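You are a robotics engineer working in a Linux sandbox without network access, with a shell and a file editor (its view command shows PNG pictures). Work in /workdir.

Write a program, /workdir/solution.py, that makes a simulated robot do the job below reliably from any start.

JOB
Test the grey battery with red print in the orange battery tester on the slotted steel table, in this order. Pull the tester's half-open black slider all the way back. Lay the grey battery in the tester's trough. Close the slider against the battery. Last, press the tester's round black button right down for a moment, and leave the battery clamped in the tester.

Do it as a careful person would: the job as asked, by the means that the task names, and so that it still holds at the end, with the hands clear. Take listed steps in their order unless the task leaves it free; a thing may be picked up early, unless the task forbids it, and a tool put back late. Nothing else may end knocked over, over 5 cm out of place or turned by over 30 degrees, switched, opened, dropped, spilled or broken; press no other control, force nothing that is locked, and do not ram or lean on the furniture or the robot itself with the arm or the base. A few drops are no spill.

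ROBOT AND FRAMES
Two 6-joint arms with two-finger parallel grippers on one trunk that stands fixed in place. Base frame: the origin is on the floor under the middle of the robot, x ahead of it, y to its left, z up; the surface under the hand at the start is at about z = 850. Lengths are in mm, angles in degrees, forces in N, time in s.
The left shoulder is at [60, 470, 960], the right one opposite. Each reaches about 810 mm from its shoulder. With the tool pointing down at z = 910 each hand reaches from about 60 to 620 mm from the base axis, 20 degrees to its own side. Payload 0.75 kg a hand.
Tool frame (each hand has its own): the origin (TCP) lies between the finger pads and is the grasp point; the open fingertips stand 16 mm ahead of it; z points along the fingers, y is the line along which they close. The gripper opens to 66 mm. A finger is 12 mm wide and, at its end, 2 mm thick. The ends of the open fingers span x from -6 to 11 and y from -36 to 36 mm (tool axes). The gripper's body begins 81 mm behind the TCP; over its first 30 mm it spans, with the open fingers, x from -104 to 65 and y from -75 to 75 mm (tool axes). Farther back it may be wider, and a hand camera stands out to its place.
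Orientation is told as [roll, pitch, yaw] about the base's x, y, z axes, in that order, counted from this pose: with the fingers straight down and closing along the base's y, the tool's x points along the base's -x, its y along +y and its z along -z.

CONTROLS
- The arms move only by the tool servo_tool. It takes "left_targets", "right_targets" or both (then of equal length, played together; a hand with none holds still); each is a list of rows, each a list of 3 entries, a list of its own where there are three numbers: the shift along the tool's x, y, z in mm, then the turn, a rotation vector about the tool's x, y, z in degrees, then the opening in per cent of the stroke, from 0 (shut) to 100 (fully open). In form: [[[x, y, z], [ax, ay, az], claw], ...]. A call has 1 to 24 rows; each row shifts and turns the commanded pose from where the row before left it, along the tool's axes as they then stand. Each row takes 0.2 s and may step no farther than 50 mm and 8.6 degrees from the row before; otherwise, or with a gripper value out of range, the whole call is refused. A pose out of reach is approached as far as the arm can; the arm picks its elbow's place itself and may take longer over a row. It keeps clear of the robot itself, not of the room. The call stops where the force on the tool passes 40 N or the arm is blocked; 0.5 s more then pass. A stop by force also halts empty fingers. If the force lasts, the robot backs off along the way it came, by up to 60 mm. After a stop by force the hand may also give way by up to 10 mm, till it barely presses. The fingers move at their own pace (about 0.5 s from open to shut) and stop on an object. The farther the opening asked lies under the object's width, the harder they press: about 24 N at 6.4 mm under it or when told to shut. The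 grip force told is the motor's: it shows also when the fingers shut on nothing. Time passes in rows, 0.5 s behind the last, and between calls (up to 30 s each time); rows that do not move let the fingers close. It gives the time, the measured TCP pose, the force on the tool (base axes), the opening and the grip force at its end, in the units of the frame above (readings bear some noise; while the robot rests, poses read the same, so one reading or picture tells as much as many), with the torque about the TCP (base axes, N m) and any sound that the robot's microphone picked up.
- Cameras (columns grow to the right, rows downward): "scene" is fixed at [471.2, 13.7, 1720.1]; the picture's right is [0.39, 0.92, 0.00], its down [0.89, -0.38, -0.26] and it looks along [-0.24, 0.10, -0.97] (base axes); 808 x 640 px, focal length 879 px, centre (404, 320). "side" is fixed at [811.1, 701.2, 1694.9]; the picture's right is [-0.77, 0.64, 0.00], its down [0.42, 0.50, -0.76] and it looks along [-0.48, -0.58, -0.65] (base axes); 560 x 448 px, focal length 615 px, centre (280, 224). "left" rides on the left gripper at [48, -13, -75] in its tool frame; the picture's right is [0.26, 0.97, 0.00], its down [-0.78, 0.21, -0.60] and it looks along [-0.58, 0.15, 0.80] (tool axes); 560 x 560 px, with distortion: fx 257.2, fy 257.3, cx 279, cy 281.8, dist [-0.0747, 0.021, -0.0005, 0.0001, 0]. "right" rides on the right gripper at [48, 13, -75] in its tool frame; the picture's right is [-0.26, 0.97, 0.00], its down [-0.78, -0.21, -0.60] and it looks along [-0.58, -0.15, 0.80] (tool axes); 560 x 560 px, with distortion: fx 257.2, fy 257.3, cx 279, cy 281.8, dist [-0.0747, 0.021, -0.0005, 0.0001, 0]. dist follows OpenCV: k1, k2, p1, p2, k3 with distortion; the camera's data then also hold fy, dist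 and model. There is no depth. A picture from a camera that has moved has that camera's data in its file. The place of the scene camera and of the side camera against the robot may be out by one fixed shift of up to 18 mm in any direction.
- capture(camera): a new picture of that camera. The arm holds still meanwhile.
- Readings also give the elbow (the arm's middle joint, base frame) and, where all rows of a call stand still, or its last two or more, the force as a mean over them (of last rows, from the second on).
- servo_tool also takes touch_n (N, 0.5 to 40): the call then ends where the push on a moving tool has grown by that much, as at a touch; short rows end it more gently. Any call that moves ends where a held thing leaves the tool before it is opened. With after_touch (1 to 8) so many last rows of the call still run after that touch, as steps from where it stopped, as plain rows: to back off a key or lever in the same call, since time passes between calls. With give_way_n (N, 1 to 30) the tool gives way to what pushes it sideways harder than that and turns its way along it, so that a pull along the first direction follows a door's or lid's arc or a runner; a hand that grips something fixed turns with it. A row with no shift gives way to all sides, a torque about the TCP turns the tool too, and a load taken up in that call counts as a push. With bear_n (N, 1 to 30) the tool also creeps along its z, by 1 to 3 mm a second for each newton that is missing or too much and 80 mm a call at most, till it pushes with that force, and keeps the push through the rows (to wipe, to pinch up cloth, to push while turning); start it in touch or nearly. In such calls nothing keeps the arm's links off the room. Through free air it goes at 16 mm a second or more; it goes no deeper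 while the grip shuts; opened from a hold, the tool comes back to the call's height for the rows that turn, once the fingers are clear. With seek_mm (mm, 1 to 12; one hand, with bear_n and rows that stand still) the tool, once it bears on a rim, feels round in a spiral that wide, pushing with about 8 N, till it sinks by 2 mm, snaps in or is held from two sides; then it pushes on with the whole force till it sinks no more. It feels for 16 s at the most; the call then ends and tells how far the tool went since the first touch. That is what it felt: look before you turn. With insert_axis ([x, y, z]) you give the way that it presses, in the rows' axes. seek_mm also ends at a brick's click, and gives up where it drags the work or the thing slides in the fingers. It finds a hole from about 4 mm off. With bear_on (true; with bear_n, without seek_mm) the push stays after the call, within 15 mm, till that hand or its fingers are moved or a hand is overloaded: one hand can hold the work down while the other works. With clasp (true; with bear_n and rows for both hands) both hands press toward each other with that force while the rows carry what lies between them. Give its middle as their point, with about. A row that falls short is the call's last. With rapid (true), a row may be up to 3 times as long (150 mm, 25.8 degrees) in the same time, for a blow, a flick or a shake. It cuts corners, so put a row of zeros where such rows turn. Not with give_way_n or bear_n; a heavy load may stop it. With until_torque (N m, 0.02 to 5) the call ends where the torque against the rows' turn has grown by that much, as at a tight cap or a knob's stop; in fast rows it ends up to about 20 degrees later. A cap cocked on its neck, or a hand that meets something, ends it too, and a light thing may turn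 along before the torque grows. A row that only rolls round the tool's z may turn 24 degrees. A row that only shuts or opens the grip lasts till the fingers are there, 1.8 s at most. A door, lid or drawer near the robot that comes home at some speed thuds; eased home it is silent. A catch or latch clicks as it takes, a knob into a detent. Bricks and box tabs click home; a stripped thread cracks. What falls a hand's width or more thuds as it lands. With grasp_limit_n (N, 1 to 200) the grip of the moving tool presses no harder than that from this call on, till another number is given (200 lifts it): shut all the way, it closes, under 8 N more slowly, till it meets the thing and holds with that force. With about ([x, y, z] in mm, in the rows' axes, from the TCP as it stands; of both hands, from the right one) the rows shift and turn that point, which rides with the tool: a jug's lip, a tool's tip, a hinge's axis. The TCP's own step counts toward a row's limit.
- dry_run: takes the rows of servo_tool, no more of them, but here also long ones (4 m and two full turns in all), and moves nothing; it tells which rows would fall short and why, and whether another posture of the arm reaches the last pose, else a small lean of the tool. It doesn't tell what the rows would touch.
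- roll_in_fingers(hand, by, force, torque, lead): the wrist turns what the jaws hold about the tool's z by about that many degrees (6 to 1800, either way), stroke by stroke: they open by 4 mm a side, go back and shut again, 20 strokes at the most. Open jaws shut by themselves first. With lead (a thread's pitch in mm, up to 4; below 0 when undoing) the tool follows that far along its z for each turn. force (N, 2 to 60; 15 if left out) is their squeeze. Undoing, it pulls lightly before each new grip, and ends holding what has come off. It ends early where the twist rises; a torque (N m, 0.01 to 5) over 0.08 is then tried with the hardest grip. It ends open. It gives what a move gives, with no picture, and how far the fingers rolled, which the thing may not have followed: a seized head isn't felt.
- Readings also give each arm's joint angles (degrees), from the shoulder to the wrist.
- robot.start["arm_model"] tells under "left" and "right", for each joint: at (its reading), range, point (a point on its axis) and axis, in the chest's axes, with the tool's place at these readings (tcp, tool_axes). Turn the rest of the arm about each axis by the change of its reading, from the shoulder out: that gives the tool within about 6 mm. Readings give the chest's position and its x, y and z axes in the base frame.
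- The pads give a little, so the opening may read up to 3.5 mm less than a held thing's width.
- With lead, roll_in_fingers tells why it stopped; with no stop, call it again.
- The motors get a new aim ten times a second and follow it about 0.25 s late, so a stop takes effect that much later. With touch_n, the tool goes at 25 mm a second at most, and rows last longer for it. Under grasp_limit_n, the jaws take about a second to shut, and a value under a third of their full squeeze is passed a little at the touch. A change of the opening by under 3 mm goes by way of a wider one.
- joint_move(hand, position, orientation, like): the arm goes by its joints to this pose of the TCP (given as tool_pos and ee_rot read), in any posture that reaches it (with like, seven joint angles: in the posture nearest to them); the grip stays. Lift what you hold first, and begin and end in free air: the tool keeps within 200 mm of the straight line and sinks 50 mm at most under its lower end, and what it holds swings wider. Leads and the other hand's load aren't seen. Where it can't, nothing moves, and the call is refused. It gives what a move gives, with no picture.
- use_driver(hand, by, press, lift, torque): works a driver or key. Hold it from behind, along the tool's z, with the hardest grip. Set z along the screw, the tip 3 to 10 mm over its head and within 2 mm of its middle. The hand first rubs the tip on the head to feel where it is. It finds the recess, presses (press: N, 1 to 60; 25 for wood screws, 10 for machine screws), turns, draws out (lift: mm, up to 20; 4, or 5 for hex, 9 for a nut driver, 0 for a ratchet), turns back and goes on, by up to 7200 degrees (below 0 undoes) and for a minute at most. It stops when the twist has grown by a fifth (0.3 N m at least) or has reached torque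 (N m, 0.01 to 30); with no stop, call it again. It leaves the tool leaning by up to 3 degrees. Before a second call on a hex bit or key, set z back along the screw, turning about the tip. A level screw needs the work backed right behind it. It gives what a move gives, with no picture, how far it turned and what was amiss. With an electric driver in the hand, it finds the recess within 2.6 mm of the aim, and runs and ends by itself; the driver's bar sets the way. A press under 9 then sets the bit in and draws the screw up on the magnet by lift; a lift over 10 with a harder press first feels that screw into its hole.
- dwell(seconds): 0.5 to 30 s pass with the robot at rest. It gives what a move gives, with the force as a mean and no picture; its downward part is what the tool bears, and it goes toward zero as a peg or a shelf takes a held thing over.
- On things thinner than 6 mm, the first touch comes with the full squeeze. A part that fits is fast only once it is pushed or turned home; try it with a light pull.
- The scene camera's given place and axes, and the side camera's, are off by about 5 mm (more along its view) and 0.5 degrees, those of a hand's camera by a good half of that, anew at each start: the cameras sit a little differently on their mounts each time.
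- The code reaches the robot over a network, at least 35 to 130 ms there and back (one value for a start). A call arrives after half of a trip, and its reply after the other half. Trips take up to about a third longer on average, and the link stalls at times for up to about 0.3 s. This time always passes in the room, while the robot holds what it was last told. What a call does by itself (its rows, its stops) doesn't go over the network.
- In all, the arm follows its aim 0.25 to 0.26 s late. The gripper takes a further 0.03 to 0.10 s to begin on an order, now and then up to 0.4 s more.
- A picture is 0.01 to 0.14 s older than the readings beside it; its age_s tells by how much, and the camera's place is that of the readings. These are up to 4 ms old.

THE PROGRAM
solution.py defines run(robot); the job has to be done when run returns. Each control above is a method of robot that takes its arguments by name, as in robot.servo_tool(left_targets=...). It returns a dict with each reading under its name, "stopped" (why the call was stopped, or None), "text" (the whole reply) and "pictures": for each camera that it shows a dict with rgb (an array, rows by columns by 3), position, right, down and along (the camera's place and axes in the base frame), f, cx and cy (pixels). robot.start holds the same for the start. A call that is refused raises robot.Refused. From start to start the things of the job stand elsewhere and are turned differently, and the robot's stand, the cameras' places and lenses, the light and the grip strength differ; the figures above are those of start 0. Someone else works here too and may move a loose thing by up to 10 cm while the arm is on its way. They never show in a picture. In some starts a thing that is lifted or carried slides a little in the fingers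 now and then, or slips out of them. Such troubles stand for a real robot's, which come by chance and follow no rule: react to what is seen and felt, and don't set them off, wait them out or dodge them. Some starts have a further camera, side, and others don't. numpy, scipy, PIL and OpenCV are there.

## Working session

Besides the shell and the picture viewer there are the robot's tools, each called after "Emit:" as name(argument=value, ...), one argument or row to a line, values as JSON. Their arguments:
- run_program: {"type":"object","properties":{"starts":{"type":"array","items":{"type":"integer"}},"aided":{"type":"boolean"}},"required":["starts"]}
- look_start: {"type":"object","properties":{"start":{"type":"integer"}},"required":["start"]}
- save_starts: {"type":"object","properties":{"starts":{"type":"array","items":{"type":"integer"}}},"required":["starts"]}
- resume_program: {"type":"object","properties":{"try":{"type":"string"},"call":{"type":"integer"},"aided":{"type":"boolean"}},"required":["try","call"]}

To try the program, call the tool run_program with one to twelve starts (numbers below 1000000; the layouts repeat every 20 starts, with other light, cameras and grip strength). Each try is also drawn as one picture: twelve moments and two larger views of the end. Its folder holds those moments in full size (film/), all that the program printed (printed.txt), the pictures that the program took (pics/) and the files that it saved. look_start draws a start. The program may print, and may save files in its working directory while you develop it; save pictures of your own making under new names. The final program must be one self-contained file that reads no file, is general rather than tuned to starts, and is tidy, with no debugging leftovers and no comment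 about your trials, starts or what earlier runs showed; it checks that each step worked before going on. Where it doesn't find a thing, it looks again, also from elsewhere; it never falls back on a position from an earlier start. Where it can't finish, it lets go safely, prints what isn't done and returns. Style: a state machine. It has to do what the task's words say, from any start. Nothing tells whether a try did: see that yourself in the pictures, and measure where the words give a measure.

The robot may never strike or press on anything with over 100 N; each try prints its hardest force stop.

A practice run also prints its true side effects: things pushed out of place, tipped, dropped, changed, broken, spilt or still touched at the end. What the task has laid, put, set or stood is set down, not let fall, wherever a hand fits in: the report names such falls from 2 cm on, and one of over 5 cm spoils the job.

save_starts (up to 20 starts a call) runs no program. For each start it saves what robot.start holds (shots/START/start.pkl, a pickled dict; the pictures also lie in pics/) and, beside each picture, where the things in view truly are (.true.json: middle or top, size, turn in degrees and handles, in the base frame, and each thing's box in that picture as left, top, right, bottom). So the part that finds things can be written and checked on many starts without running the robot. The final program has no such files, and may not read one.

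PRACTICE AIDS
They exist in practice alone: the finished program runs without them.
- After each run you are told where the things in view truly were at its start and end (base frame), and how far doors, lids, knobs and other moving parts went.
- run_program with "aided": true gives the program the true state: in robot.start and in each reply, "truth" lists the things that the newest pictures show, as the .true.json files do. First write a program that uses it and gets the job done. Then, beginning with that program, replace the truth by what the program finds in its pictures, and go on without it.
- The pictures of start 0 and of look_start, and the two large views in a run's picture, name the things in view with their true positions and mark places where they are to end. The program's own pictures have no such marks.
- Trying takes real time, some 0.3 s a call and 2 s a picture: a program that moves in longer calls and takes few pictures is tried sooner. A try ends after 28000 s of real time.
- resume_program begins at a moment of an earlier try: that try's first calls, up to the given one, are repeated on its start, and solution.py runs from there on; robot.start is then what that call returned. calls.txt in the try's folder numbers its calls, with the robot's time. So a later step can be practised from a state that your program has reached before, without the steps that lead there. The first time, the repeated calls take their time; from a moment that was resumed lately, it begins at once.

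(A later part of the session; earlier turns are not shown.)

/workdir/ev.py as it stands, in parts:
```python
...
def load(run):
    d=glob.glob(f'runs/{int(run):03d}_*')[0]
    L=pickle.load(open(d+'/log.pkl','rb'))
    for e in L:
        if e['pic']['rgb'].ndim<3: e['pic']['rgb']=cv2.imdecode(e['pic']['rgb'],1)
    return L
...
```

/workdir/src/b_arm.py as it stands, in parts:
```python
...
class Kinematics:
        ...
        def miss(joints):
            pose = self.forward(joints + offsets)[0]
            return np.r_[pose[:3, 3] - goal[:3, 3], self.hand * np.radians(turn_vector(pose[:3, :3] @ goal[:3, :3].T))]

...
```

Emit:
run_program(
  starts=[30742,41863,52984,63105,74226,85347,96468,107589,218610,329739],
)

```text
start 30742: the program ran to its end; ended at 178 s after 124 calls; force stops 0; side effects: none; picture: runs/014_start30742/film.png
truly, at the start (base frame, mm): tester contact slider middle [442.0, -105.0, 890.0], slid to 13.0 (shut 0.0, open 30.0); zinc carbon battery middle [415.0, 194.0, 875.0], turned 45.0 degrees; battery tester trough top [442.0, -67.0, 872.0], turned -90.0 degrees; battery test button middle [404.0, -115.0, 876.0], slid to -0.0 (shut 0.0, open 3.0); battery tester middle [430.0, -80.0, 874.0], turned -90.0 degrees; alkaline battery middle [593.0, 51.0, 879.0], turned -115.0 degrees; alkaline battery middle [593.0, 108.0, 879.0], turned -140.0 degrees; light meter switch middle [606.0, -332.0, 923.0], turned to -18.0 degrees (shut -18.0, open 18.0); rechargeable battery middle [645.0, 49.0, 879.0], turned -65.0 degrees; rechargeable battery middle [645.0, 106.0, 879.0], turned -90.0 degrees; battery tray middle [645.0, 80.0, 858.0], turned -88.0 degrees; light meter middle [645.0, -300.0, 878.0], turned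 -90.0 degrees
truly, at the end (base frame, mm): tester contact slider middle [443.0, -93.0, 890.0], slid to 0.0 (shut 0.0, open 30.0); zinc carbon battery middle [443.0, -61.0, 885.0], turned 0.0 degrees; battery tester trough top [443.0, -68.0, 872.0], turned -90.0 degrees; battery test button middle [405.0, -116.0, 876.0], slid to -0.0 (shut 0.0, open 3.0); light meter switch middle [606.0, -332.0, 923.0], turned to -18.0 degrees (shut -18.0, open 18.0); battery tester middle [430.0, -81.0, 874.0], turned -90.0 degrees; light meter middle [645.0, -300.0, 878.0], turned -90.0 degrees; limit switch roller lever middle [693.0, 465.0, 876.0], turned to -0.0 degrees (shut 0.0, open 9.0); alkaline battery middle [593.0, 108.0, 879.0], turned -140.0 degrees
truly, parts that move: tester contact slider slides from 0 (shut) to 30 (open) mm: 13 at the start, -0 to 30 on the way, 0 at the end; battery test button slides from 0 (shut) to 3 (open) mm: -0 at the start, -0 to 3 on the way, -0 at the end; light meter switch turns from -18 (shut) to 18 (open) degrees: -18 at the start, -18 to -18 on the way, -18 at the end; limit switch roller lever turns from 0 (shut) to 9 (open) degrees: -0 at the start, -0 to -0 on the way, -0 at the end
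The battery is tested and stays clamped in the tester.

start 41863: the program ran to its end; ended at 136 s after 94 calls; force stops 0; side effects: none; picture: runs/014_start41863/film.png
truly, at the start (base frame, mm): tester contact slider middle [443.0, -55.0, 890.0], slid to 13.0 (shut 0.0, open 30.0); zinc carbon battery middle [322.0, 129.0, 875.0], turned 16.0 degrees; battery tester trough top [443.0, -17.0, 872.0], turned -90.0 degrees; battery test button middle [405.0, -65.0, 876.0], slid to -0.0 (shut 0.0, open 3.0); battery tester middle [430.0, -30.0, 874.0], turned -90.0 degrees; light meter switch middle [606.0, -282.0, 923.0], turned to -18.0 degrees (shut -18.0, open 18.0); alkaline battery middle [593.0, 101.0, 879.0], turned -115.0 degrees; alkaline battery middle [593.0, 158.0, 879.0], turned -140.0 degrees; light meter middle [645.0, -250.0, 878.0], turned -90.0 degrees; rechargeable battery middle [645.0, 99.0, 879.0], turned -65.0 degrees; rechargeable battery middle [645.0, 156.0, 879.0], turned -90.0 degrees; battery tray middle [645.0, 130.0, 858.0], turned -88.0 degrees
truly, at the end (base frame, mm): tester contact slider middle [444.0, -42.0, 890.0], slid to 0.0 (shut 0.0, open 30.0); zinc carbon battery middle [445.0, -10.0, 885.0], turned -180.0 degrees; battery tester trough top [444.0, -17.0, 872.0], turned -90.0 degrees; battery test button middle [406.0, -66.0, 876.0], slid to -0.0 (shut 0.0, open 3.0); light meter switch middle [606.0, -282.0, 923.0], turned to -18.0 degrees (shut -18.0, open 18.0); light meter middle [645.0, -250.0, 878.0], turned -90.0 degrees; alkaline battery middle [593.0, 158.0, 879.0], turned -140.0 degrees; battery tester middle [432.0, -30.0, 874.0], turned -90.0 degrees; alkaline battery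 middle [593.0, 101.0, 879.0], turned -115.0 degrees; rechargeable battery middle [645.0, 156.0, 879.0], turned -90.0 degrees
truly, parts that move: tester contact slider slides from 0 (shut) to 30 (open) mm: 13 at the start, -0 to 30 on the way, 0 at the end; battery test button slides from 0 (shut) to 3 (open) mm: -0 at the start, -0 to 3 on the way, -0 at the end; light meter switch turns from -18 (shut) to 18 (open) degrees: -18 at the start, -18 to -18 on the way, -18 at the end; green torch switch slides from 0 (shut) to 7 (open) mm: 0 at the start, 0 to 0 on the way, 0 at the end; limit switch roller lever turns from 0 (shut) to 9 (open) degrees: -0 at the start, -0 to -0 on the way, -0 at the end
The battery is tested and stays clamped in the tester.

start 52984: the program ran to its end; ended at 125 s after 86 calls; force stops 0; side effects: none; picture: runs/014_start52984/film.png
truly, at the start (base frame, mm): tester contact slider middle [443.0, -155.0, 890.0], slid to 13.0 (shut 0.0, open 30.0); zinc carbon battery middle [438.0, 19.0, 875.0], turned -147.0 degrees; battery tester trough top [443.0, -117.0, 872.0], turned -90.0 degrees; battery test button middle [405.0, -165.0, 876.0], slid to -0.0 (shut 0.0, open 3.0); battery tester middle [430.0, -130.0, 874.0], turned -90.0 degrees; light meter switch middle [606.0, -382.0, 923.0], turned to -18.0 degrees (shut -18.0, open 18.0); light meter middle [645.0, -350.0, 878.0], turned -90.0 degrees; alkaline battery middle [593.0, 58.0, 879.0], turned -140.0 degrees; alkaline battery middle [593.0, 1.0, 879.0], turned -115.0 degrees; rechargeable battery middle [645.0, 56.0, 879.0], turned -90.0 degrees; rechargeable battery middle [645.0, -1.0, 879.0], turned -65.0 degrees; battery tray middle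 [645.0, 30.0, 858.0], turned -88.0 degrees
truly, at the end (base frame, mm): tester contact slider middle [443.0, -143.0, 890.0], slid to 0.0 (shut 0.0, open 30.0); zinc carbon battery middle [441.0, -111.0, 885.0], turned -179.0 degrees; battery tester trough top [443.0, -118.0, 872.0], turned -89.0 degrees; battery test button middle [406.0, -167.0, 876.0], slid to -0.0 (shut 0.0, open 3.0); light meter switch middle [606.0, -382.0, 923.0], turned to -18.0 degrees (shut -18.0, open 18.0); battery tester middle [431.0, -131.0, 874.0], turned -89.0 degrees; light meter middle [645.0, -350.0, 878.0], turned -90.0 degrees; limit switch roller lever middle [693.0, 416.0, 876.0], turned to -0.0 degrees (shut 0.0, open 9.0)
truly, parts that move: tester contact slider slides from 0 (shut) to 30 (open) mm: 13 at the start, -0 to 30 on the way, 0 at the end; battery test button slides from 0 (shut) to 3 (open) mm: -0 at the start, -0 to 3 on the way, -0 at the end; light meter switch turns from -18 (shut) to 18 (open) degrees: -18 at the start, -18 to -18 on the way, -18 at the end; limit switch roller lever turns from 0 (shut) to 9 (open) degrees: -0 at the start, -0 to -0 on the way, -0 at the end; red torch switch slides from 0 (shut) to 7 (open) mm: 0 at the start, 0 to 0 on the way, 0 at the end; blue torch switch slides from 0 (shut) to 7 (open) mm: 0 at the start, 0 to 0 on the way, 0 at the end
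The battery is tested and stays clamped in the tester.

start 63105: the program ran to its end; ended at 173 s after 121 calls; force stops 0; side effects: none; picture: runs/014_start63105/film.png
truly, at the start (base frame, mm): tester contact slider middle [443.0, -55.0, 890.0], slid to 13.0 (shut 0.0, open 30.0); zinc carbon battery middle [457.0, 246.0, 875.0], turned -10.0 degrees; battery tester trough top [443.0, -17.0, 872.0], turned -90.0 degrees; battery test button middle [405.0, -65.0, 876.0], slid to -0.0 (shut 0.0, open 3.0); battery tester middle [430.0, -30.0, 874.0], turned -90.0 degrees; alkaline battery middle [593.0, 158.0, 879.0], turned -140.0 degrees; alkaline battery middle [593.0, 101.0, 879.0], turned -115.0 degrees; light meter switch middle [606.0, -282.0, 923.0], turned to -18.0 degrees (shut -18.0, open 18.0); rechargeable battery middle [645.0, 156.0, 879.0], turned -90.0 degrees; rechargeable battery middle [645.0, 99.0, 879.0], turned -65.0 degrees; battery tray middle [645.0, 130.0, 858.0], turned -88.0 degrees; light meter middle [645.0, -250.0, 878.0], turned -90.0 degrees; alkaline battery middle [697.0, 154.0, 879.0], turned -40.0 degrees
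truly, at the end (base frame, mm): tester contact slider middle [444.0, -42.0, 890.0], slid to 0.0 (shut 0.0, open 30.0); zinc carbon battery middle [444.0, -10.0, 885.0], turned -179.0 degrees; battery tester trough top [444.0, -17.0, 872.0], turned -89.0 degrees; battery test button middle [406.0, -65.0, 876.0], slid to -0.0 (shut 0.0, open 3.0); light meter switch middle [606.0, -282.0, 923.0], turned to -18.0 degrees (shut -18.0, open 18.0); light meter middle [645.0, -250.0, 878.0], turned -90.0 degrees; alkaline battery middle [593.0, 158.0, 879.0], turned -140.0 degrees; battery tester middle [431.0, -30.0, 874.0], turned -89.0 degrees; alkaline battery middle [593.0, 101.0, 879.0], turned -115.0 degrees; rechargeable battery middle [645.0, 156.0, 879.0], turned -90.0 degrees; limit switch roller lever middle [693.0, 516.0, 876.0], turned to -0.0 degrees (shut 0.0, open 9.0)
truly, parts that move: tester contact slider slides from 0 (shut) to 30 (open) mm: 13 at the start, -0 to 30 on the way, 0 at the end; battery test button slides from 0 (shut) to 3 (open) mm: -0 at the start, -0 to 3 on the way, -0 at the end; light meter switch turns from -18 (shut) to 18 (open) degrees: -18 at the start, -18 to -18 on the way, -18 at the end; limit switch roller lever turns from 0 (shut) to 9 (open) degrees: -0 at the start, -0 to -0 on the way, -0 at the end; blue torch switch slides from 0 (shut) to 7 (open) mm: 0 at the start, 0 to 0 on the way, 0 at the end
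The battery is tested and stays clamped in the tester.

start 74226: the program ran to its end; ended at 132 s after 93 calls; force stops 0; side effects: none; picture: runs/014_start74226/film.png
truly, at the start (base frame, mm): tester contact slider middle [442.0, -155.0, 890.0], slid to 13.0 (shut 0.0, open 30.0); zinc carbon battery middle [356.0, 54.0, 875.0], turned -62.0 degrees; battery tester trough top [442.0, -117.0, 872.0], turned -90.0 degrees; battery test button middle [404.0, -165.0, 876.0], slid to -0.0 (shut 0.0, open 3.0); battery tester middle [430.0, -130.0, 874.0], turned -90.0 degrees; light meter switch middle [606.0, -382.0, 923.0], turned to -18.0 degrees (shut -18.0, open 18.0); alkaline battery middle [593.0, 58.0, 879.0], turned -140.0 degrees; alkaline battery middle [593.0, 1.0, 879.0], turned -115.0 degrees; light meter middle [645.0, -350.0, 878.0], turned -90.0 degrees; rechargeable battery middle [645.0, 56.0, 879.0], turned -90.0 degrees; rechargeable battery middle [645.0, -1.0, 879.0], turned -65.0 degrees; battery tray middle [645.0, 30.0, 858.0], turned -88.0 degrees; alkaline battery middle [697.0, 54.0, 879.0], turned -40.0 degrees
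truly, at the end (base frame, mm): tester contact slider middle [444.0, -141.0, 890.0], slid to 0.0 (shut 0.0, open 30.0); zinc carbon battery middle [444.0, -109.0, 885.0], turned 180.0 degrees; battery tester trough top [444.0, -116.0, 872.0], turned -90.0 degrees; battery test button middle [406.0, -164.0, 876.0], slid to -0.0 (shut 0.0, open 3.0); light meter switch middle [606.0, -382.0, 923.0], turned to -18.0 degrees (shut -18.0, open 18.0); battery tester middle [432.0, -129.0, 874.0], turned -90.0 degrees; light meter middle [645.0, -350.0, 878.0], turned -90.0 degrees; limit switch roller lever middle [693.0, 415.0, 876.0], turned to -0.0 degrees (shut 0.0, open 9.0)
truly, parts that move: tester contact slider slides from 0 (shut) to 30 (open) mm: 13 at the start, -0 to 30 on the way, 0 at the end; battery test button slides from 0 (shut) to 3 (open) mm: -0 at the start, -0 to 3 on the way, -0 at the end; light meter switch turns from -18 (shut) to 18 (open) degrees: -18 at the start, -18 to -18 on the way, -18 at the end; limit switch roller lever turns from 0 (shut) to 9 (open) degrees: -0 at the start, -0 to -0 on the way, -0 at the end
The battery is tested and stays clamped in the tester.

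start 85347: the program ran to its end; ended at 170 s after 128 calls; force stops 0; side effects: none; picture: runs/014_start85347/film.png
truly, at the start (base frame, mm): tester contact slider middle [392.0, -105.0, 890.0], slid to 13.0 (shut 0.0, open 30.0); zinc carbon battery middle [346.0, 98.0, 875.0], turned 17.0 degrees; battery tester trough top [392.0, -67.0, 872.0], turned -90.0 degrees; battery test button middle [354.0, -115.0, 876.0], slid to -0.0 (shut 0.0, open 3.0); battery tester middle [380.0, -80.0, 874.0], turned -90.0 degrees; alkaline battery middle [543.0, 51.0, 879.0], turned -115.0 degrees; alkaline battery middle [543.0, 108.0, 879.0], turned -140.0 degrees; rechargeable battery middle [595.0, 49.0, 879.0], turned -65.0 degrees; rechargeable battery middle [595.0, 106.0, 879.0], turned -90.0 degrees; light meter switch middle [556.0, -332.0, 923.0], turned to -18.0 degrees (shut -18.0, open 18.0); battery tray middle [595.0, 80.0, 858.0], turned -88.0 degrees; alkaline battery middle [647.0, 104.0, 879.0], turned -40.0 degrees; light meter middle [595.0, -300.0, 878.0], turned -90.0 degrees
truly, at the end (base frame, mm): tester contact slider middle [391.0, -91.0, 890.0], slid to 0.0 (shut 0.0, open 30.0); zinc carbon battery middle [389.0, -60.0, 885.0], turned 0.0 degrees; battery tester trough top [391.0, -67.0, 872.0], turned -90.0 degrees; battery test button middle [353.0, -115.0, 876.0], slid to -0.0 (shut 0.0, open 3.0); light meter switch middle [556.0, -332.0, 923.0], turned to -18.0 degrees (shut -18.0, open 18.0); light meter middle [595.0, -300.0, 878.0], turned -90.0 degrees; battery tester middle [378.0, -80.0, 874.0], turned -90.0 degrees; limit switch roller lever middle [643.0, 465.0, 876.0], turned to -0.0 degrees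 (shut 0.0, open 9.0); alkaline battery middle [543.0, 108.0, 879.0], turned -140.0 degrees; torch head middle [673.0, 526.0, 901.0], turned -90.0 degrees; sprung fixture plate middle [674.0, 595.0, 907.0], slid to -0.0 (shut 0.0, open 4.0); rechargeable battery middle [595.0, 106.0, 879.0], turned -90.0 degrees; alkaline battery middle [543.0, 51.0, 879.0], turned -115.0 degrees
truly, parts that move: tester contact slider slides from 0 (shut) to 30 (open) mm: 13 at the start, -0 to 30 on the way, 0 at the end; battery test button slides from 0 (shut) to 3 (open) mm: -0 at the start, -0 to 3 on the way, -0 at the end; light meter switch turns from -18 (shut) to 18 (open) degrees: -18 at the start, -18 to -18 on the way, -18 at the end; sprung fixture plate slides from 0 (shut) to 4 (open) mm: -0 at the start, -0 to -0 on the way, -0 at the end; limit switch roller lever turns from 0 (shut) to 9 (open) degrees: -0 at the start, -0 to -0 on the way, -0 at the end
The battery is tested and stays clamped in the tester.

start 96468: the program ran to its end; ended at 212 s after 155 calls; force stops 0; side effects: none; picture: runs/014_start96468/film.png
truly, at the start (base frame, mm): tester contact slider middle [393.0, -105.0, 890.0], slid to 13.0 (shut 0.0, open 30.0); zinc carbon battery middle [350.0, 88.0, 875.0], turned 42.0 degrees; battery tester trough top [393.0, -67.0, 872.0], turned -90.0 degrees; battery test button middle [355.0, -115.0, 876.0], slid to -0.0 (shut 0.0, open 3.0); battery tester middle [380.0, -80.0, 874.0], turned -90.0 degrees; light meter switch middle [556.0, -332.0, 923.0], turned to -18.0 degrees (shut -18.0, open 18.0); light meter middle [595.0, -300.0, 878.0], turned -90.0 degrees; alkaline battery middle [543.0, 108.0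, 879.0], turned -140.0 degrees; alkaline battery middle [543.0, 51.0, 879.0], turned -115.0 degrees; rechargeable battery middle [595.0, 106.0, 879.0], turned -90.0 degrees; rechargeable battery middle [595.0, 49.0, 879.0], turned -65.0 degrees; battery tray middle [595.0, 80.0, 858.0], turned -88.0 degrees; blackened torch bulb middle [715.0, -100.0, 869.0], turned -90.0 degrees; alkaline battery middle [647.0, 104.0, 879.0], turned -40.0 degrees; bulb rack middle [715.0, -80.0, 858.0], turned -90.0 degrees; torch bulb middle [715.0, -60.0, 869.0], turned -90.0 degrees
truly, at the end (base frame, mm): tester contact slider middle [394.0, -92.0, 890.0], slid to 0.0 (shut 0.0, open 30.0); zinc carbon battery middle [395.0, -60.0, 885.0], turned 0.0 degrees; battery tester trough top [394.0, -67.0, 872.0], turned -90.0 degrees; battery test button middle [356.0, -115.0, 876.0], slid to -0.0 (shut 0.0, open 3.0); light meter switch middle [556.0, -332.0, 923.0], turned to -18.0 degrees (shut -18.0, open 18.0); light meter middle [595.0, -300.0, 878.0], turned -90.0 degrees; battery tester middle [381.0, -80.0, 874.0], turned -90.0 degrees; limit switch roller lever middle [643.0, 466.0, 876.0], turned to -0.0 degrees (shut 0.0, open 9.0); alkaline battery middle [543.0, 108.0, 879.0], turned -140.0 degrees; torch head middle [673.0, 527.0, 901.0], turned -90.0 degrees; rechargeable battery middle [595.0, 106.0, 879.0], turned -90.0 degrees; sprung fixture plate middle [674.0, 595.0, 907.0], slid to -0.0 (shut 0.0, open 4.0); alkaline battery middle [543.0, 51.0, 879.0], turned -115.0 degrees
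truly, parts that move: tester contact slider slides from 0 (shut) to 30 (open) mm: 13 at the start, -0 to 30 on the way, 0 at the end; battery test button slides from 0 (shut) to 3 (open) mm: -0 at the start, -0 to 3 on the way, -0 at the end; light meter switch turns from -18 (shut) to 18 (open) degrees: -18 at the start, -18 to -18 on the way, -18 at the end; sprung fixture plate slides from 0 (shut) to 4 (open) mm: -0 at the start, -0 to -0 on the way, -0 at the end; green torch switch slides from 0 (shut) to 7 (open) mm: 0 at the start, 0 to 0 on the way, 0 at the end; limit switch roller lever turns from 0 (shut) to 9 (open) degrees: -0 at the start, -0 to -0 on the way, -0 at the end
Could not pick up the battery: the fingers missed the battery.
The battery is tested and stays clamped in the tester.

start 107589: the program ran to its end; ended at 182 s after 130 calls; force stops 0; side effects: none; picture: runs/014_start107589/film.png
truly, at the start (base frame, mm): tester contact slider middle [443.0, -105.0, 890.0], slid to 13.0 (shut 0.0, open 30.0); zinc carbon battery middle [403.0, 131.0, 875.0], turned -36.0 degrees; battery tester trough top [443.0, -67.0, 872.0], turned -90.0 degrees; battery test button middle [405.0, -115.0, 876.0], slid to -0.0 (shut 0.0, open 3.0); battery tester middle [430.0, -80.0, 874.0], turned -90.0 degrees; light meter switch middle [606.0, -332.0, 923.0], turned to -18.0 degrees (shut -18.0, open 18.0); light meter middle [645.0, -300.0, 878.0], turned -90.0 degrees; alkaline battery middle [593.0, 51.0, 879.0], turned -115.0 degrees; alkaline battery middle [593.0, 108.0, 879.0], turned -140.0 degrees; rechargeable battery middle [645.0, 49.0, 879.0], turned -65.0 degrees; rechargeable battery middle [645.0,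 106.0, 879.0], turned -90.0 degrees; battery tray middle [645.0, 80.0, 858.0], turned -88.0 degrees
truly, at the end (base frame, mm): tester contact slider middle [442.0, -92.0, 890.0], slid to 0.0 (shut 0.0, open 30.0); zinc carbon battery middle [443.0, -61.0, 885.0], turned -180.0 degrees; battery tester trough top [442.0, -68.0, 872.0], turned -90.0 degrees; battery test button middle [404.0, -116.0, 876.0], slid to -0.0 (shut 0.0, open 3.0); light meter switch middle [606.0, -332.0, 923.0], turned to -18.0 degrees (shut -18.0, open 18.0); battery tester middle [430.0, -81.0, 874.0], turned -90.0 degrees; light meter middle [645.0, -300.0, 878.0], turned -90.0 degrees; alkaline battery middle [593.0, 108.0, 879.0], turned -140.0 degrees; limit switch roller lever middle [693.0, 466.0, 876.0], turned to -0.0 degrees (shut 0.0, open 9.0)
truly, parts that move: tester contact slider slides from 0 (shut) to 30 (open) mm: 13 at the start, -0 to 30 on the way, 0 at the end; battery test button slides from 0 (shut) to 3 (open) mm: -0 at the start, -0 to 3 on the way, -0 at the end; light meter switch turns from -18 (shut) to 18 (open) degrees: -18 at the start, -18 to -18 on the way, -18 at the end; green torch switch slides from 0 (shut) to 7 (open) mm: 0 at the start, 0 to 0 on the way, 0 at the end; limit switch roller lever turns from 0 (shut) to 9 (open) degrees: -0 at the start, -0 to -0 on the way, -0 at the end
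The battery is tested and stays clamped in the tester.

start 218610: the program ran to its end; ended at 169 s after 127 calls; force stops 0; side effects: none; picture: runs/014_start218610/film.png
truly, at the start (base frame, mm): tester contact slider middle [393.0, -55.0, 890.0], slid to 13.0 (shut 0.0, open 30.0); zinc carbon battery middle [309.0, 198.0, 875.0], turned 11.0 degrees; battery tester trough top [393.0, -17.0, 872.0], turned -90.0 degrees; battery test button middle [355.0, -65.0, 876.0], slid to -0.0 (shut 0.0, open 3.0); battery tester middle [380.0, -30.0, 874.0], turned -90.0 degrees; light meter switch middle [556.0, -282.0, 923.0], turned to -18.0 degrees (shut -18.0, open 18.0); alkaline battery middle [543.0, 101.0, 879.0], turned -115.0 degrees; alkaline battery middle [543.0, 158.0, 879.0], turned -140.0 degrees; light meter middle [595.0, -250.0, 878.0], turned -90.0 degrees; rechargeable battery middle [595.0, 99.0, 879.0], turned -65.0 degrees; rechargeable battery middle [595.0, 156.0, 879.0], turned -90.0 degrees; battery tray middle [595.0, 130.0, 858.0], turned -88.0 degrees; alkaline battery middle [647.0, 154.0, 879.0], turned -40.0 degrees
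truly, at the end (base frame, mm): tester contact slider middle [394.0, -41.0, 890.0], slid to 0.0 (shut 0.0, open 30.0); zinc carbon battery middle [391.0, -9.0, 885.0], turned 180.0 degrees; battery tester trough top [394.0, -16.0, 872.0], turned -90.0 degrees; battery test button middle [356.0, -64.0, 876.0], slid to -0.0 (shut 0.0, open 3.0); light meter switch middle [556.0, -282.0, 923.0], turned to -18.0 degrees (shut -18.0, open 18.0); light meter middle [595.0, -250.0, 878.0], turned -90.0 degrees; alkaline battery middle [543.0, 158.0, 879.0], turned -140.0 degrees; limit switch roller lever middle [643.0, 516.0, 876.0], turned to -0.0 degrees (shut 0.0, open 9.0); rechargeable battery middle [595.0, 156.0, 879.0], turned -90.0 degrees; alkaline battery middle [543.0, 101.0, 879.0], turned -115.0 degrees; battery tester middle [381.0, -29.0, 874.0], turned -90.0 degrees; optical fibre middle [700.0, 448.0, 910.0]; battery tray middle [595.0, 130.0, 858.0], turned -88.0 degrees; rechargeable battery middle [595.0, 99.0, 879.0], turned -65.0 degrees; alkaline battery middle [647.0, 154.0, 879.0], turned -40.0 degrees
truly, parts that move: tester contact slider slides from 0 (shut) to 30 (open) mm: 13 at the start, -0 to 30 on the way, 0 at the end; battery test button slides from 0 (shut) to 3 (open) mm: -0 at the start, -0 to 3 on the way, -0 at the end; light meter switch turns from -18 (shut) to 18 (open) degrees: -18 at the start, -18 to -18 on the way, -18 at the end; limit switch roller lever turns from 0 (shut) to 9 (open) degrees: -0 at the start, -0 to -0 on the way, -0 at the end
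The battery is tested and stays clamped in the tester.

start 329739: the program ran to its end; ended at 124 s after 86 calls; force stops 0; side effects: none; picture: runs/014_start329739/film.png
truly, at the start (base frame, mm): tester contact slider middle [393.0, -105.0, 890.0], slid to 13.0 (shut 0.0, open 30.0); zinc carbon battery middle [357.0, 105.0, 875.0], turned -19.0 degrees; battery tester trough top [393.0, -67.0, 872.0], turned -90.0 degrees; battery test button middle [355.0, -115.0, 876.0], slid to -0.0 (shut 0.0, open 3.0); battery tester middle [380.0, -80.0, 874.0], turned -90.0 degrees; alkaline battery middle [543.0, 51.0, 879.0], turned -115.0 degrees; alkaline battery middle [543.0, 108.0, 879.0], turned -140.0 degrees; light meter switch middle [556.0, -332.0, 923.0], turned to -18.0 degrees (shut -18.0, open 18.0); rechargeable battery middle [595.0, 49.0, 879.0], turned -65.0 degrees; rechargeable battery middle [595.0, 106.0, 879.0], turned -90.0 degrees; battery tray middle [595.0, 80.0, 858.0], turned -88.0 degrees; light meter middle [595.0, -300.0, 878.0], turned -90.0 degrees; alkaline battery middle [647.0, 104.0, 879.0], turned -40.0 degrees
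truly, at the end (base frame, mm): tester contact slider middle [393.0, -92.0, 890.0], slid to 0.0 (shut 0.0, open 30.0); zinc carbon battery middle [395.0, -60.0, 885.0], turned 180.0 degrees; battery tester trough top [393.0, -67.0, 872.0], turned -90.0 degrees; battery test button middle [355.0, -115.0, 876.0], slid to -0.0 (shut 0.0, open 3.0); light meter switch middle [556.0, -332.0, 923.0], turned to -18.0 degrees (shut -18.0, open 18.0); light meter middle [595.0, -300.0, 878.0], turned -90.0 degrees; battery tester middle [381.0, -80.0, 874.0], turned -90.0 degrees; alkaline battery middle [543.0, 108.0, 879.0], turned -140.0 degrees; optical fibre middle [700.0, 398.0, 910.0]; rechargeable battery middle [595.0, 106.0, 879.0], turned -90.0 degrees; sprung fixture plate middle [674.0, 595.0, 907.0], slid to -0.0 (shut 0.0, open 4.0); alkaline battery middle [543.0, 51.0, 879.0], turned -115.0 degrees
truly, parts that move: tester contact slider slides from 0 (shut) to 30 (open) mm: 13 at the start, -0 to 30 on the way, 0 at the end; battery test button slides from 0 (shut) to 3 (open) mm: -0 at the start, -0 to 3 on the way, -0 at the end; light meter switch turns from -18 (shut) to 18 (open) degrees: -18 at the start, -18 to -18 on the way, -18 at the end; sprung fixture plate slides from 0 (shut) to 4 (open) mm: -0 at the start, -0 to -0 on the way, -0 at the end; limit switch roller lever turns from 0 (shut) to 9 (open) degrees: -0 at the start, -0 to -0 on the way, -0 at the end
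The battery is tested and stays clamped in the tester.
```

```bash
cd /workdir && cat runs/014_start96468/calls.txt | awk '{printf "%s:%s:%s  ", $1,$2,substr($4,1,3)} END {print ""}'; ls runs/014_start96468/pics/*.png | xargs -n1 basename | tr '\n' ' '; echo; cat runs/014_start96468/pics/060_*.json 2>/dev/null | head -30
```

```text
1:3.5:ser  2:3.5:cap  3:5.2:ser  4:5.3:cap  5:7.0:ser  6:9.4:ser  7:9.4:cap  8:11.8:ser  9:11.8:cap  10:14.1:ser  11:14.1:cap  12:15.4:ser  13:17.7:ser  14:17.7:cap  15:19.6:ser  16:19.7:cap  17:21.9:ser  18:23.2:ser  19:26.2:ser  20:27.4:ser  21:29.4:ser  22:30.8:ser  23:30.8:cap  24:34.0:ser  25:36.9:ser  26:36.9:cap  27:39.6:ser  28:39.6:cap  29:42.3:ser  30:44.1:ser  31:44.1:cap  32:46.1:ser  33:46.1:cap  34:48.3:ser  35:48.4:cap  36:50.1:ser  37:50.2:cap  38:51.5:ser  39:54.2:ser  40:54.2:cap  41:55.6:ser  42:55.7:cap  43:56.9:ser  44:57.9:ser  45:59.0:ser  46:61.5:ser  47:63.5:ser  48:63.6:cap  49:65.5:ser  50:65.5:cap  51:67.4:ser  52:70.2:ser  53:70.2:cap  54:72.9:ser  55:73.0:cap  56:75.6:ser  57:75.7:cap  58:78.8:ser  59:78.9:cap  60:81.8:ser  61:81.8:cap  62:84.5:ser  63:87.1:ser  64:87.2:cap  65:89.6:ser  66:89.7:cap  67:93.4:ser  68:96.0:ser  69:96.1:cap  70:97.8:ser  71:97.9:cap  72:99.2:ser  73:101.8:ser  74:101.9:cap  75:103.1:ser  76:105.5:ser  77:105.6:cap  78:107.5:ser  79:107.6:cap  80:109.7:ser  81:109.8:cap  82:111.5:ser  83:111.6:cap  84:114.1:ser  85:115.7:ser  86:118.1:ser  87:120.5:ser  88:120.5:cap  89:121.9:ser  90:124.5:ser  91:124.5:cap  92:127.2:ser  93:129.4:ser  94:129.5:cap  95:131.6:ser  96:131.6:cap  97:133.7:ser  98:133.7:cap  99:136.0:ser  100:136.1:cap  101:137.9:ser  102:138.0:cap  103:139.3:ser  104:141.7:ser  105:141.7:cap  106:143.0:ser  107:145.4:ser  108:147.0:ser  109:149.6:ser  110:149.6:cap  111:152.3:ser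  112:152.3:cap  113:154.8:ser  114:154.9:cap  115:157.8:ser  116:157.8:cap  117:160.0:ser  118:160.0:cap  119:162.0:ser  120:162.0:cap  121:164.0:ser  122:164.0:cap  123:166.4:ser  124:167.6:ser  125:169.7:ser  126:171.5:ser  127:171.6:cap  128:173.0:ser  129:175.0:ser  130:175.0:cap  131:176.7:ser  132:176.8:cap  133:179.2:ser  134:180.6:ser  135:184.0:ser  136:185.2:ser  137:187.4:ser  138:189.0:ser  139:189.0:cap  140:190.3:ser  141:192.6:ser  142:192.6:cap  143:194.3:ser  144:194.4:cap  145:196.4:ser  146:198.2:ser  147:200.4:ser  148:201.8:ser  149:203.6:ser  150:203.6:cap  151:206.6:ser  152:206.6:cap  153:209.3:ser  154:209.4:cap  155:212.0:ser  
000_left.png 000_right.png 000_scene.png 000_side.png 002_left.png 005_left.png 008_right.png 011_right.png 013_right.png 017_right.png 019_right.png 028_right.png 032_right.png 034_right.png 038_left.png 040_left.png 043_left.png 045_left.png 049_left.png 051_left.png 058_left.png 060_left.png 064_right.png 067_right.png 069_right.png 072_right.png 074_right.png 078_left.png 081_left.png 085_left.png 087_left.png 091_left.png 094_left.png 097_left.png 099_left.png 101_left.png 108_left.png 111_left.png 115_right.png 117_right.png 119_right.png 122_right.png 124_right.png 127_right.png 133_right.png 135_right.png 138_right.png 140_right.png 142_right.png 144_right.png 147_right.png 152_right.png 156_right.png 158_right.png 166_right.png 169_right.png 172_right.png 178_right.png 181_right.png 183_right.png 
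{"position": [274.6, 297.0, 1095.9], "right": [0.265, 0.9635, 0.0378], "down": [0.7605, -0.233, 0.6062], "along": [0.5929, -0.132, -0.7944], "f": 257.2, "cx": 279.0, "cy": 281.8, "fy": 257.3, "dist": [-0.0747, 0.021, -0.0005, 0.0001, 0], "model": "radial", "age_s": 0.04}
```

View /workdir/runs/014_start96468/film.png

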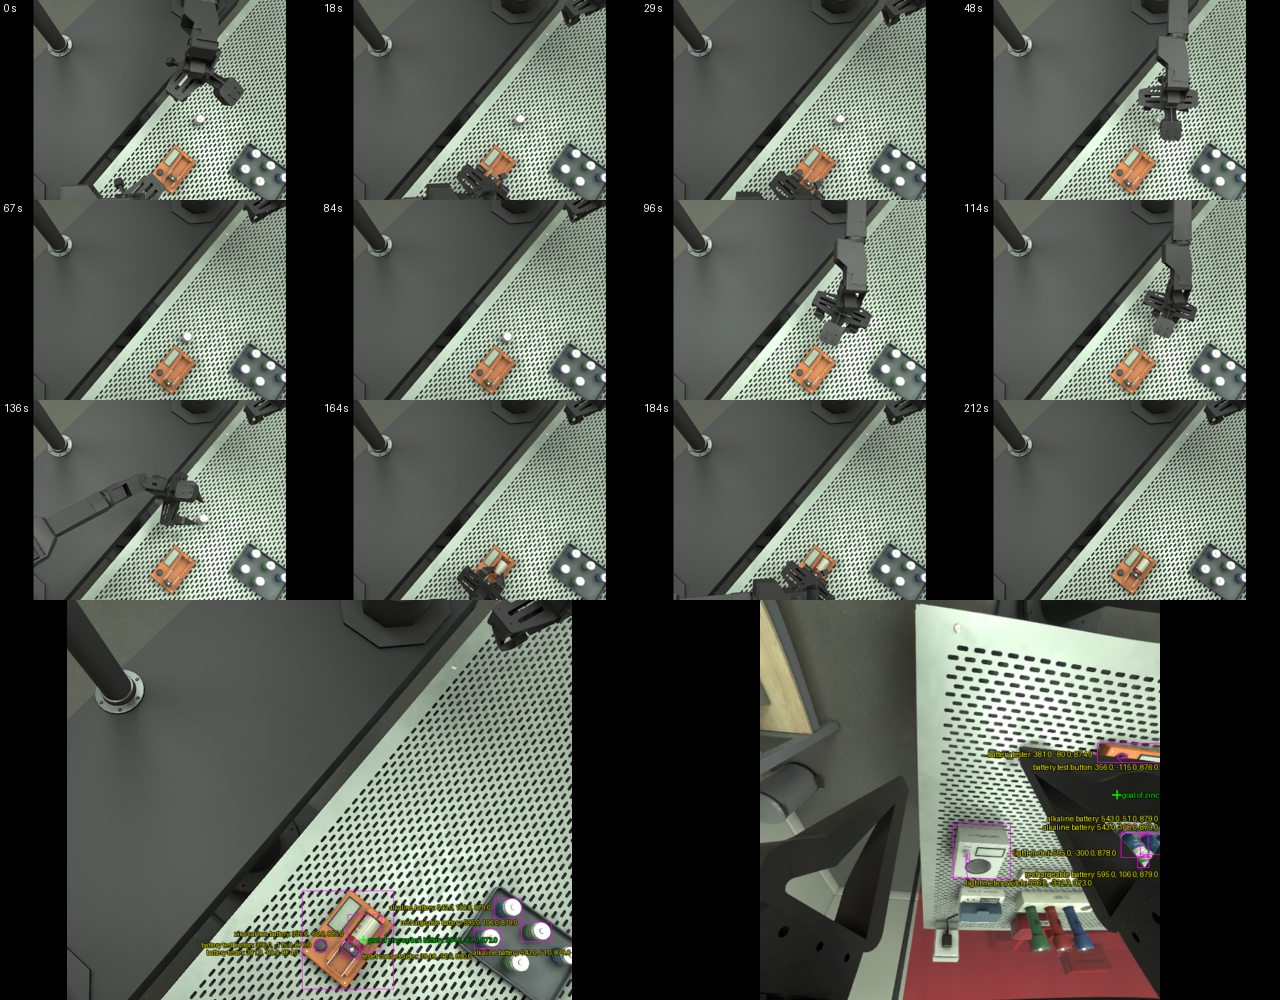

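```bash
cd /workdir && python3 - <<'EOF'
import cv2, numpy as np, glob, json
d="runs/014_start96468/pics/"
ims=[]
for n in ("043","045","049","051","058","087"):
    im=cv2.imread(d+n+"_left.png"); im=cv2.resize(im,(420,420))
    cv2.putText(im,n+" "+str(json.load(open(d+n+"_left.json"))["position"]),(5,20),0,0.55,(0,255,255),2); ims.append(im)
cv2.imwrite("v/miss.png",np.vstack([np.hstack(ims[:3]),np.hstack(ims[3:])]))
ims=[]
for r in sorted(glob.glob("runs/013_*")+glob.glob("runs/014_*")):
    ps=sorted(glob.glob(r+"/pics/*_right.png"))
    im=cv2.imread(ps[-3])[130:430,130:430]; im=cv2.resize(im,(280,280))
    cv2.putText(im,r.split("start")[1],(5,20),0,0.6,(0,255,255),2); ims.append(im)
cv2.imwrite("v/ends.png",np.vstack([np.hstack(ims[i:i+5]) for i in range(0,20,5)]))
EOF
```

```text
(no output)
```

View /workdir/v/miss.png

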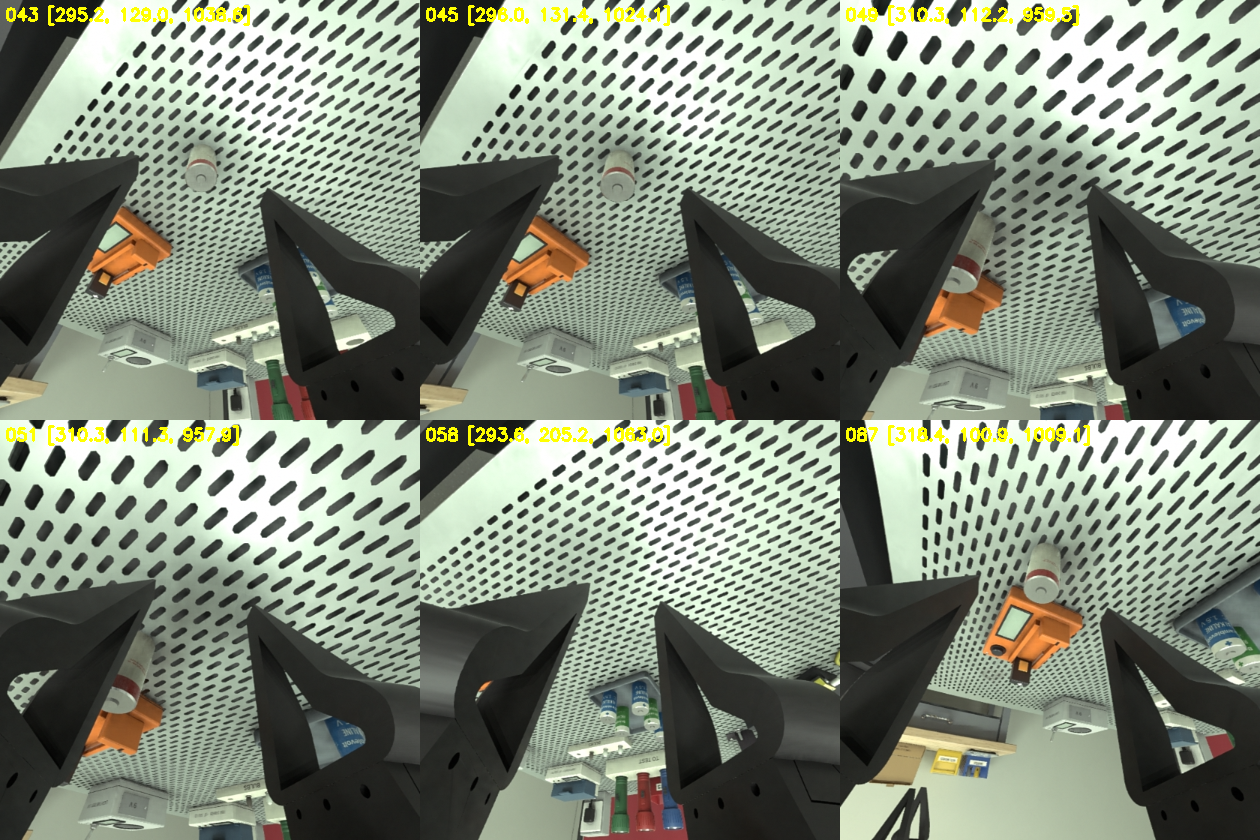

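View /workdir/v/ends.png

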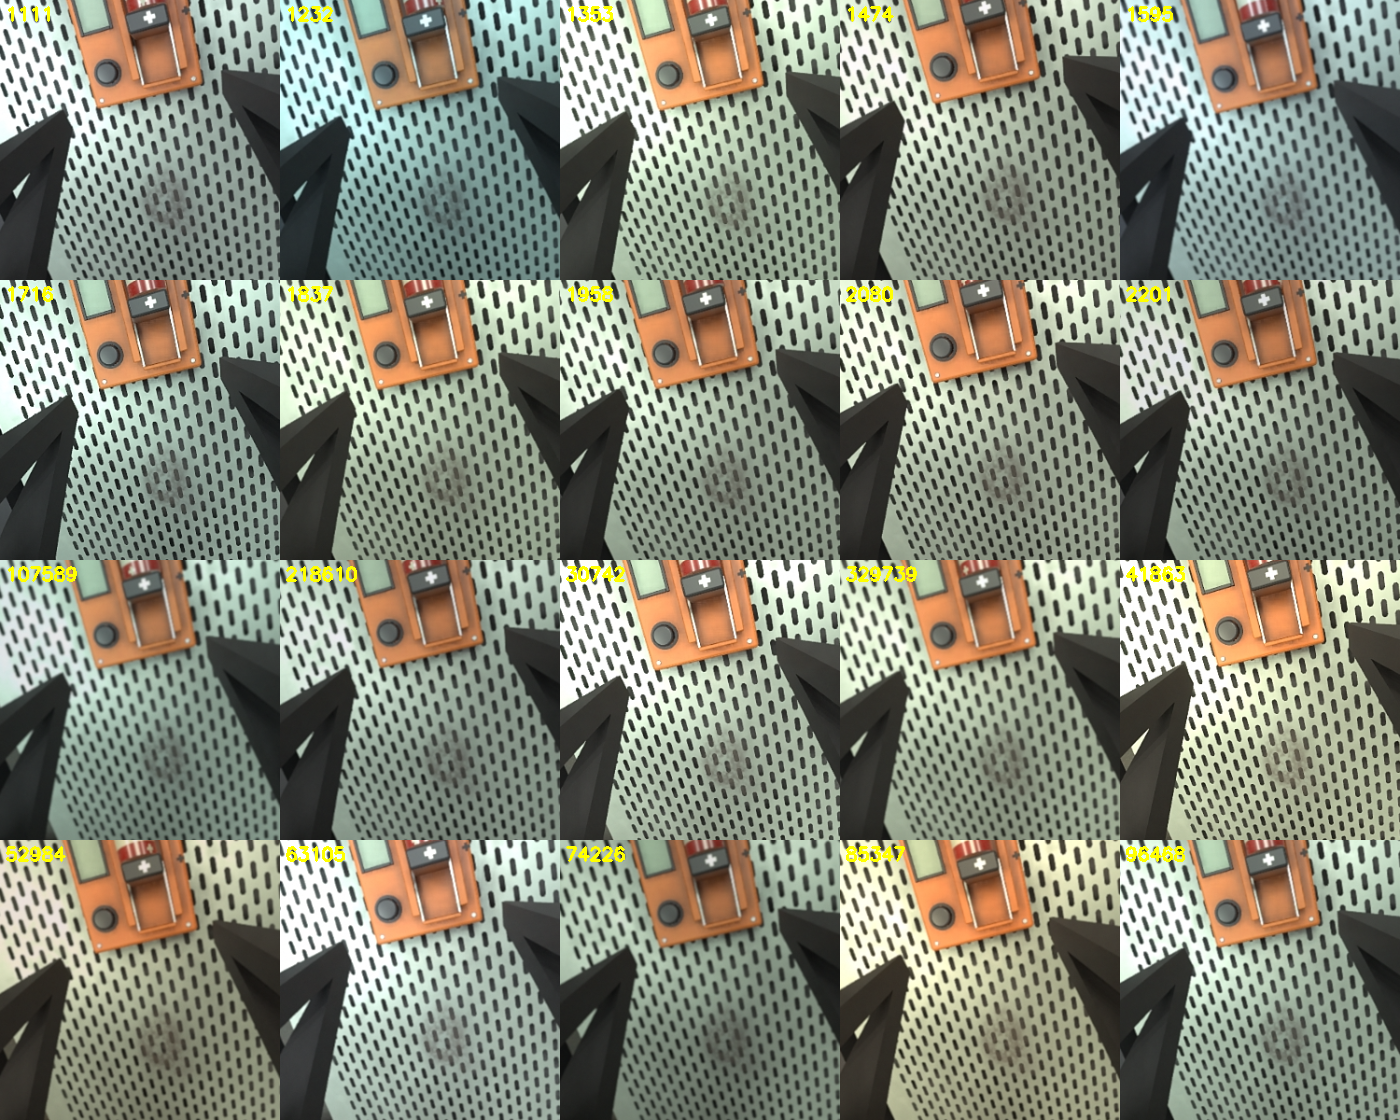

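```bash
cd /workdir && cmp solution.py runs/014_start96468/solution.py && cmp solution.py runs/013_start1111/solution.py && echo same && rm -f solution_012.bak && grep -n -i -E "dbg|truth|pickle|imwrite|[^_.a-z]open\(" solution.py; python3 -m py_compile solution.py && wc -l solution.py
```

```text
same
1224 solution.py
```

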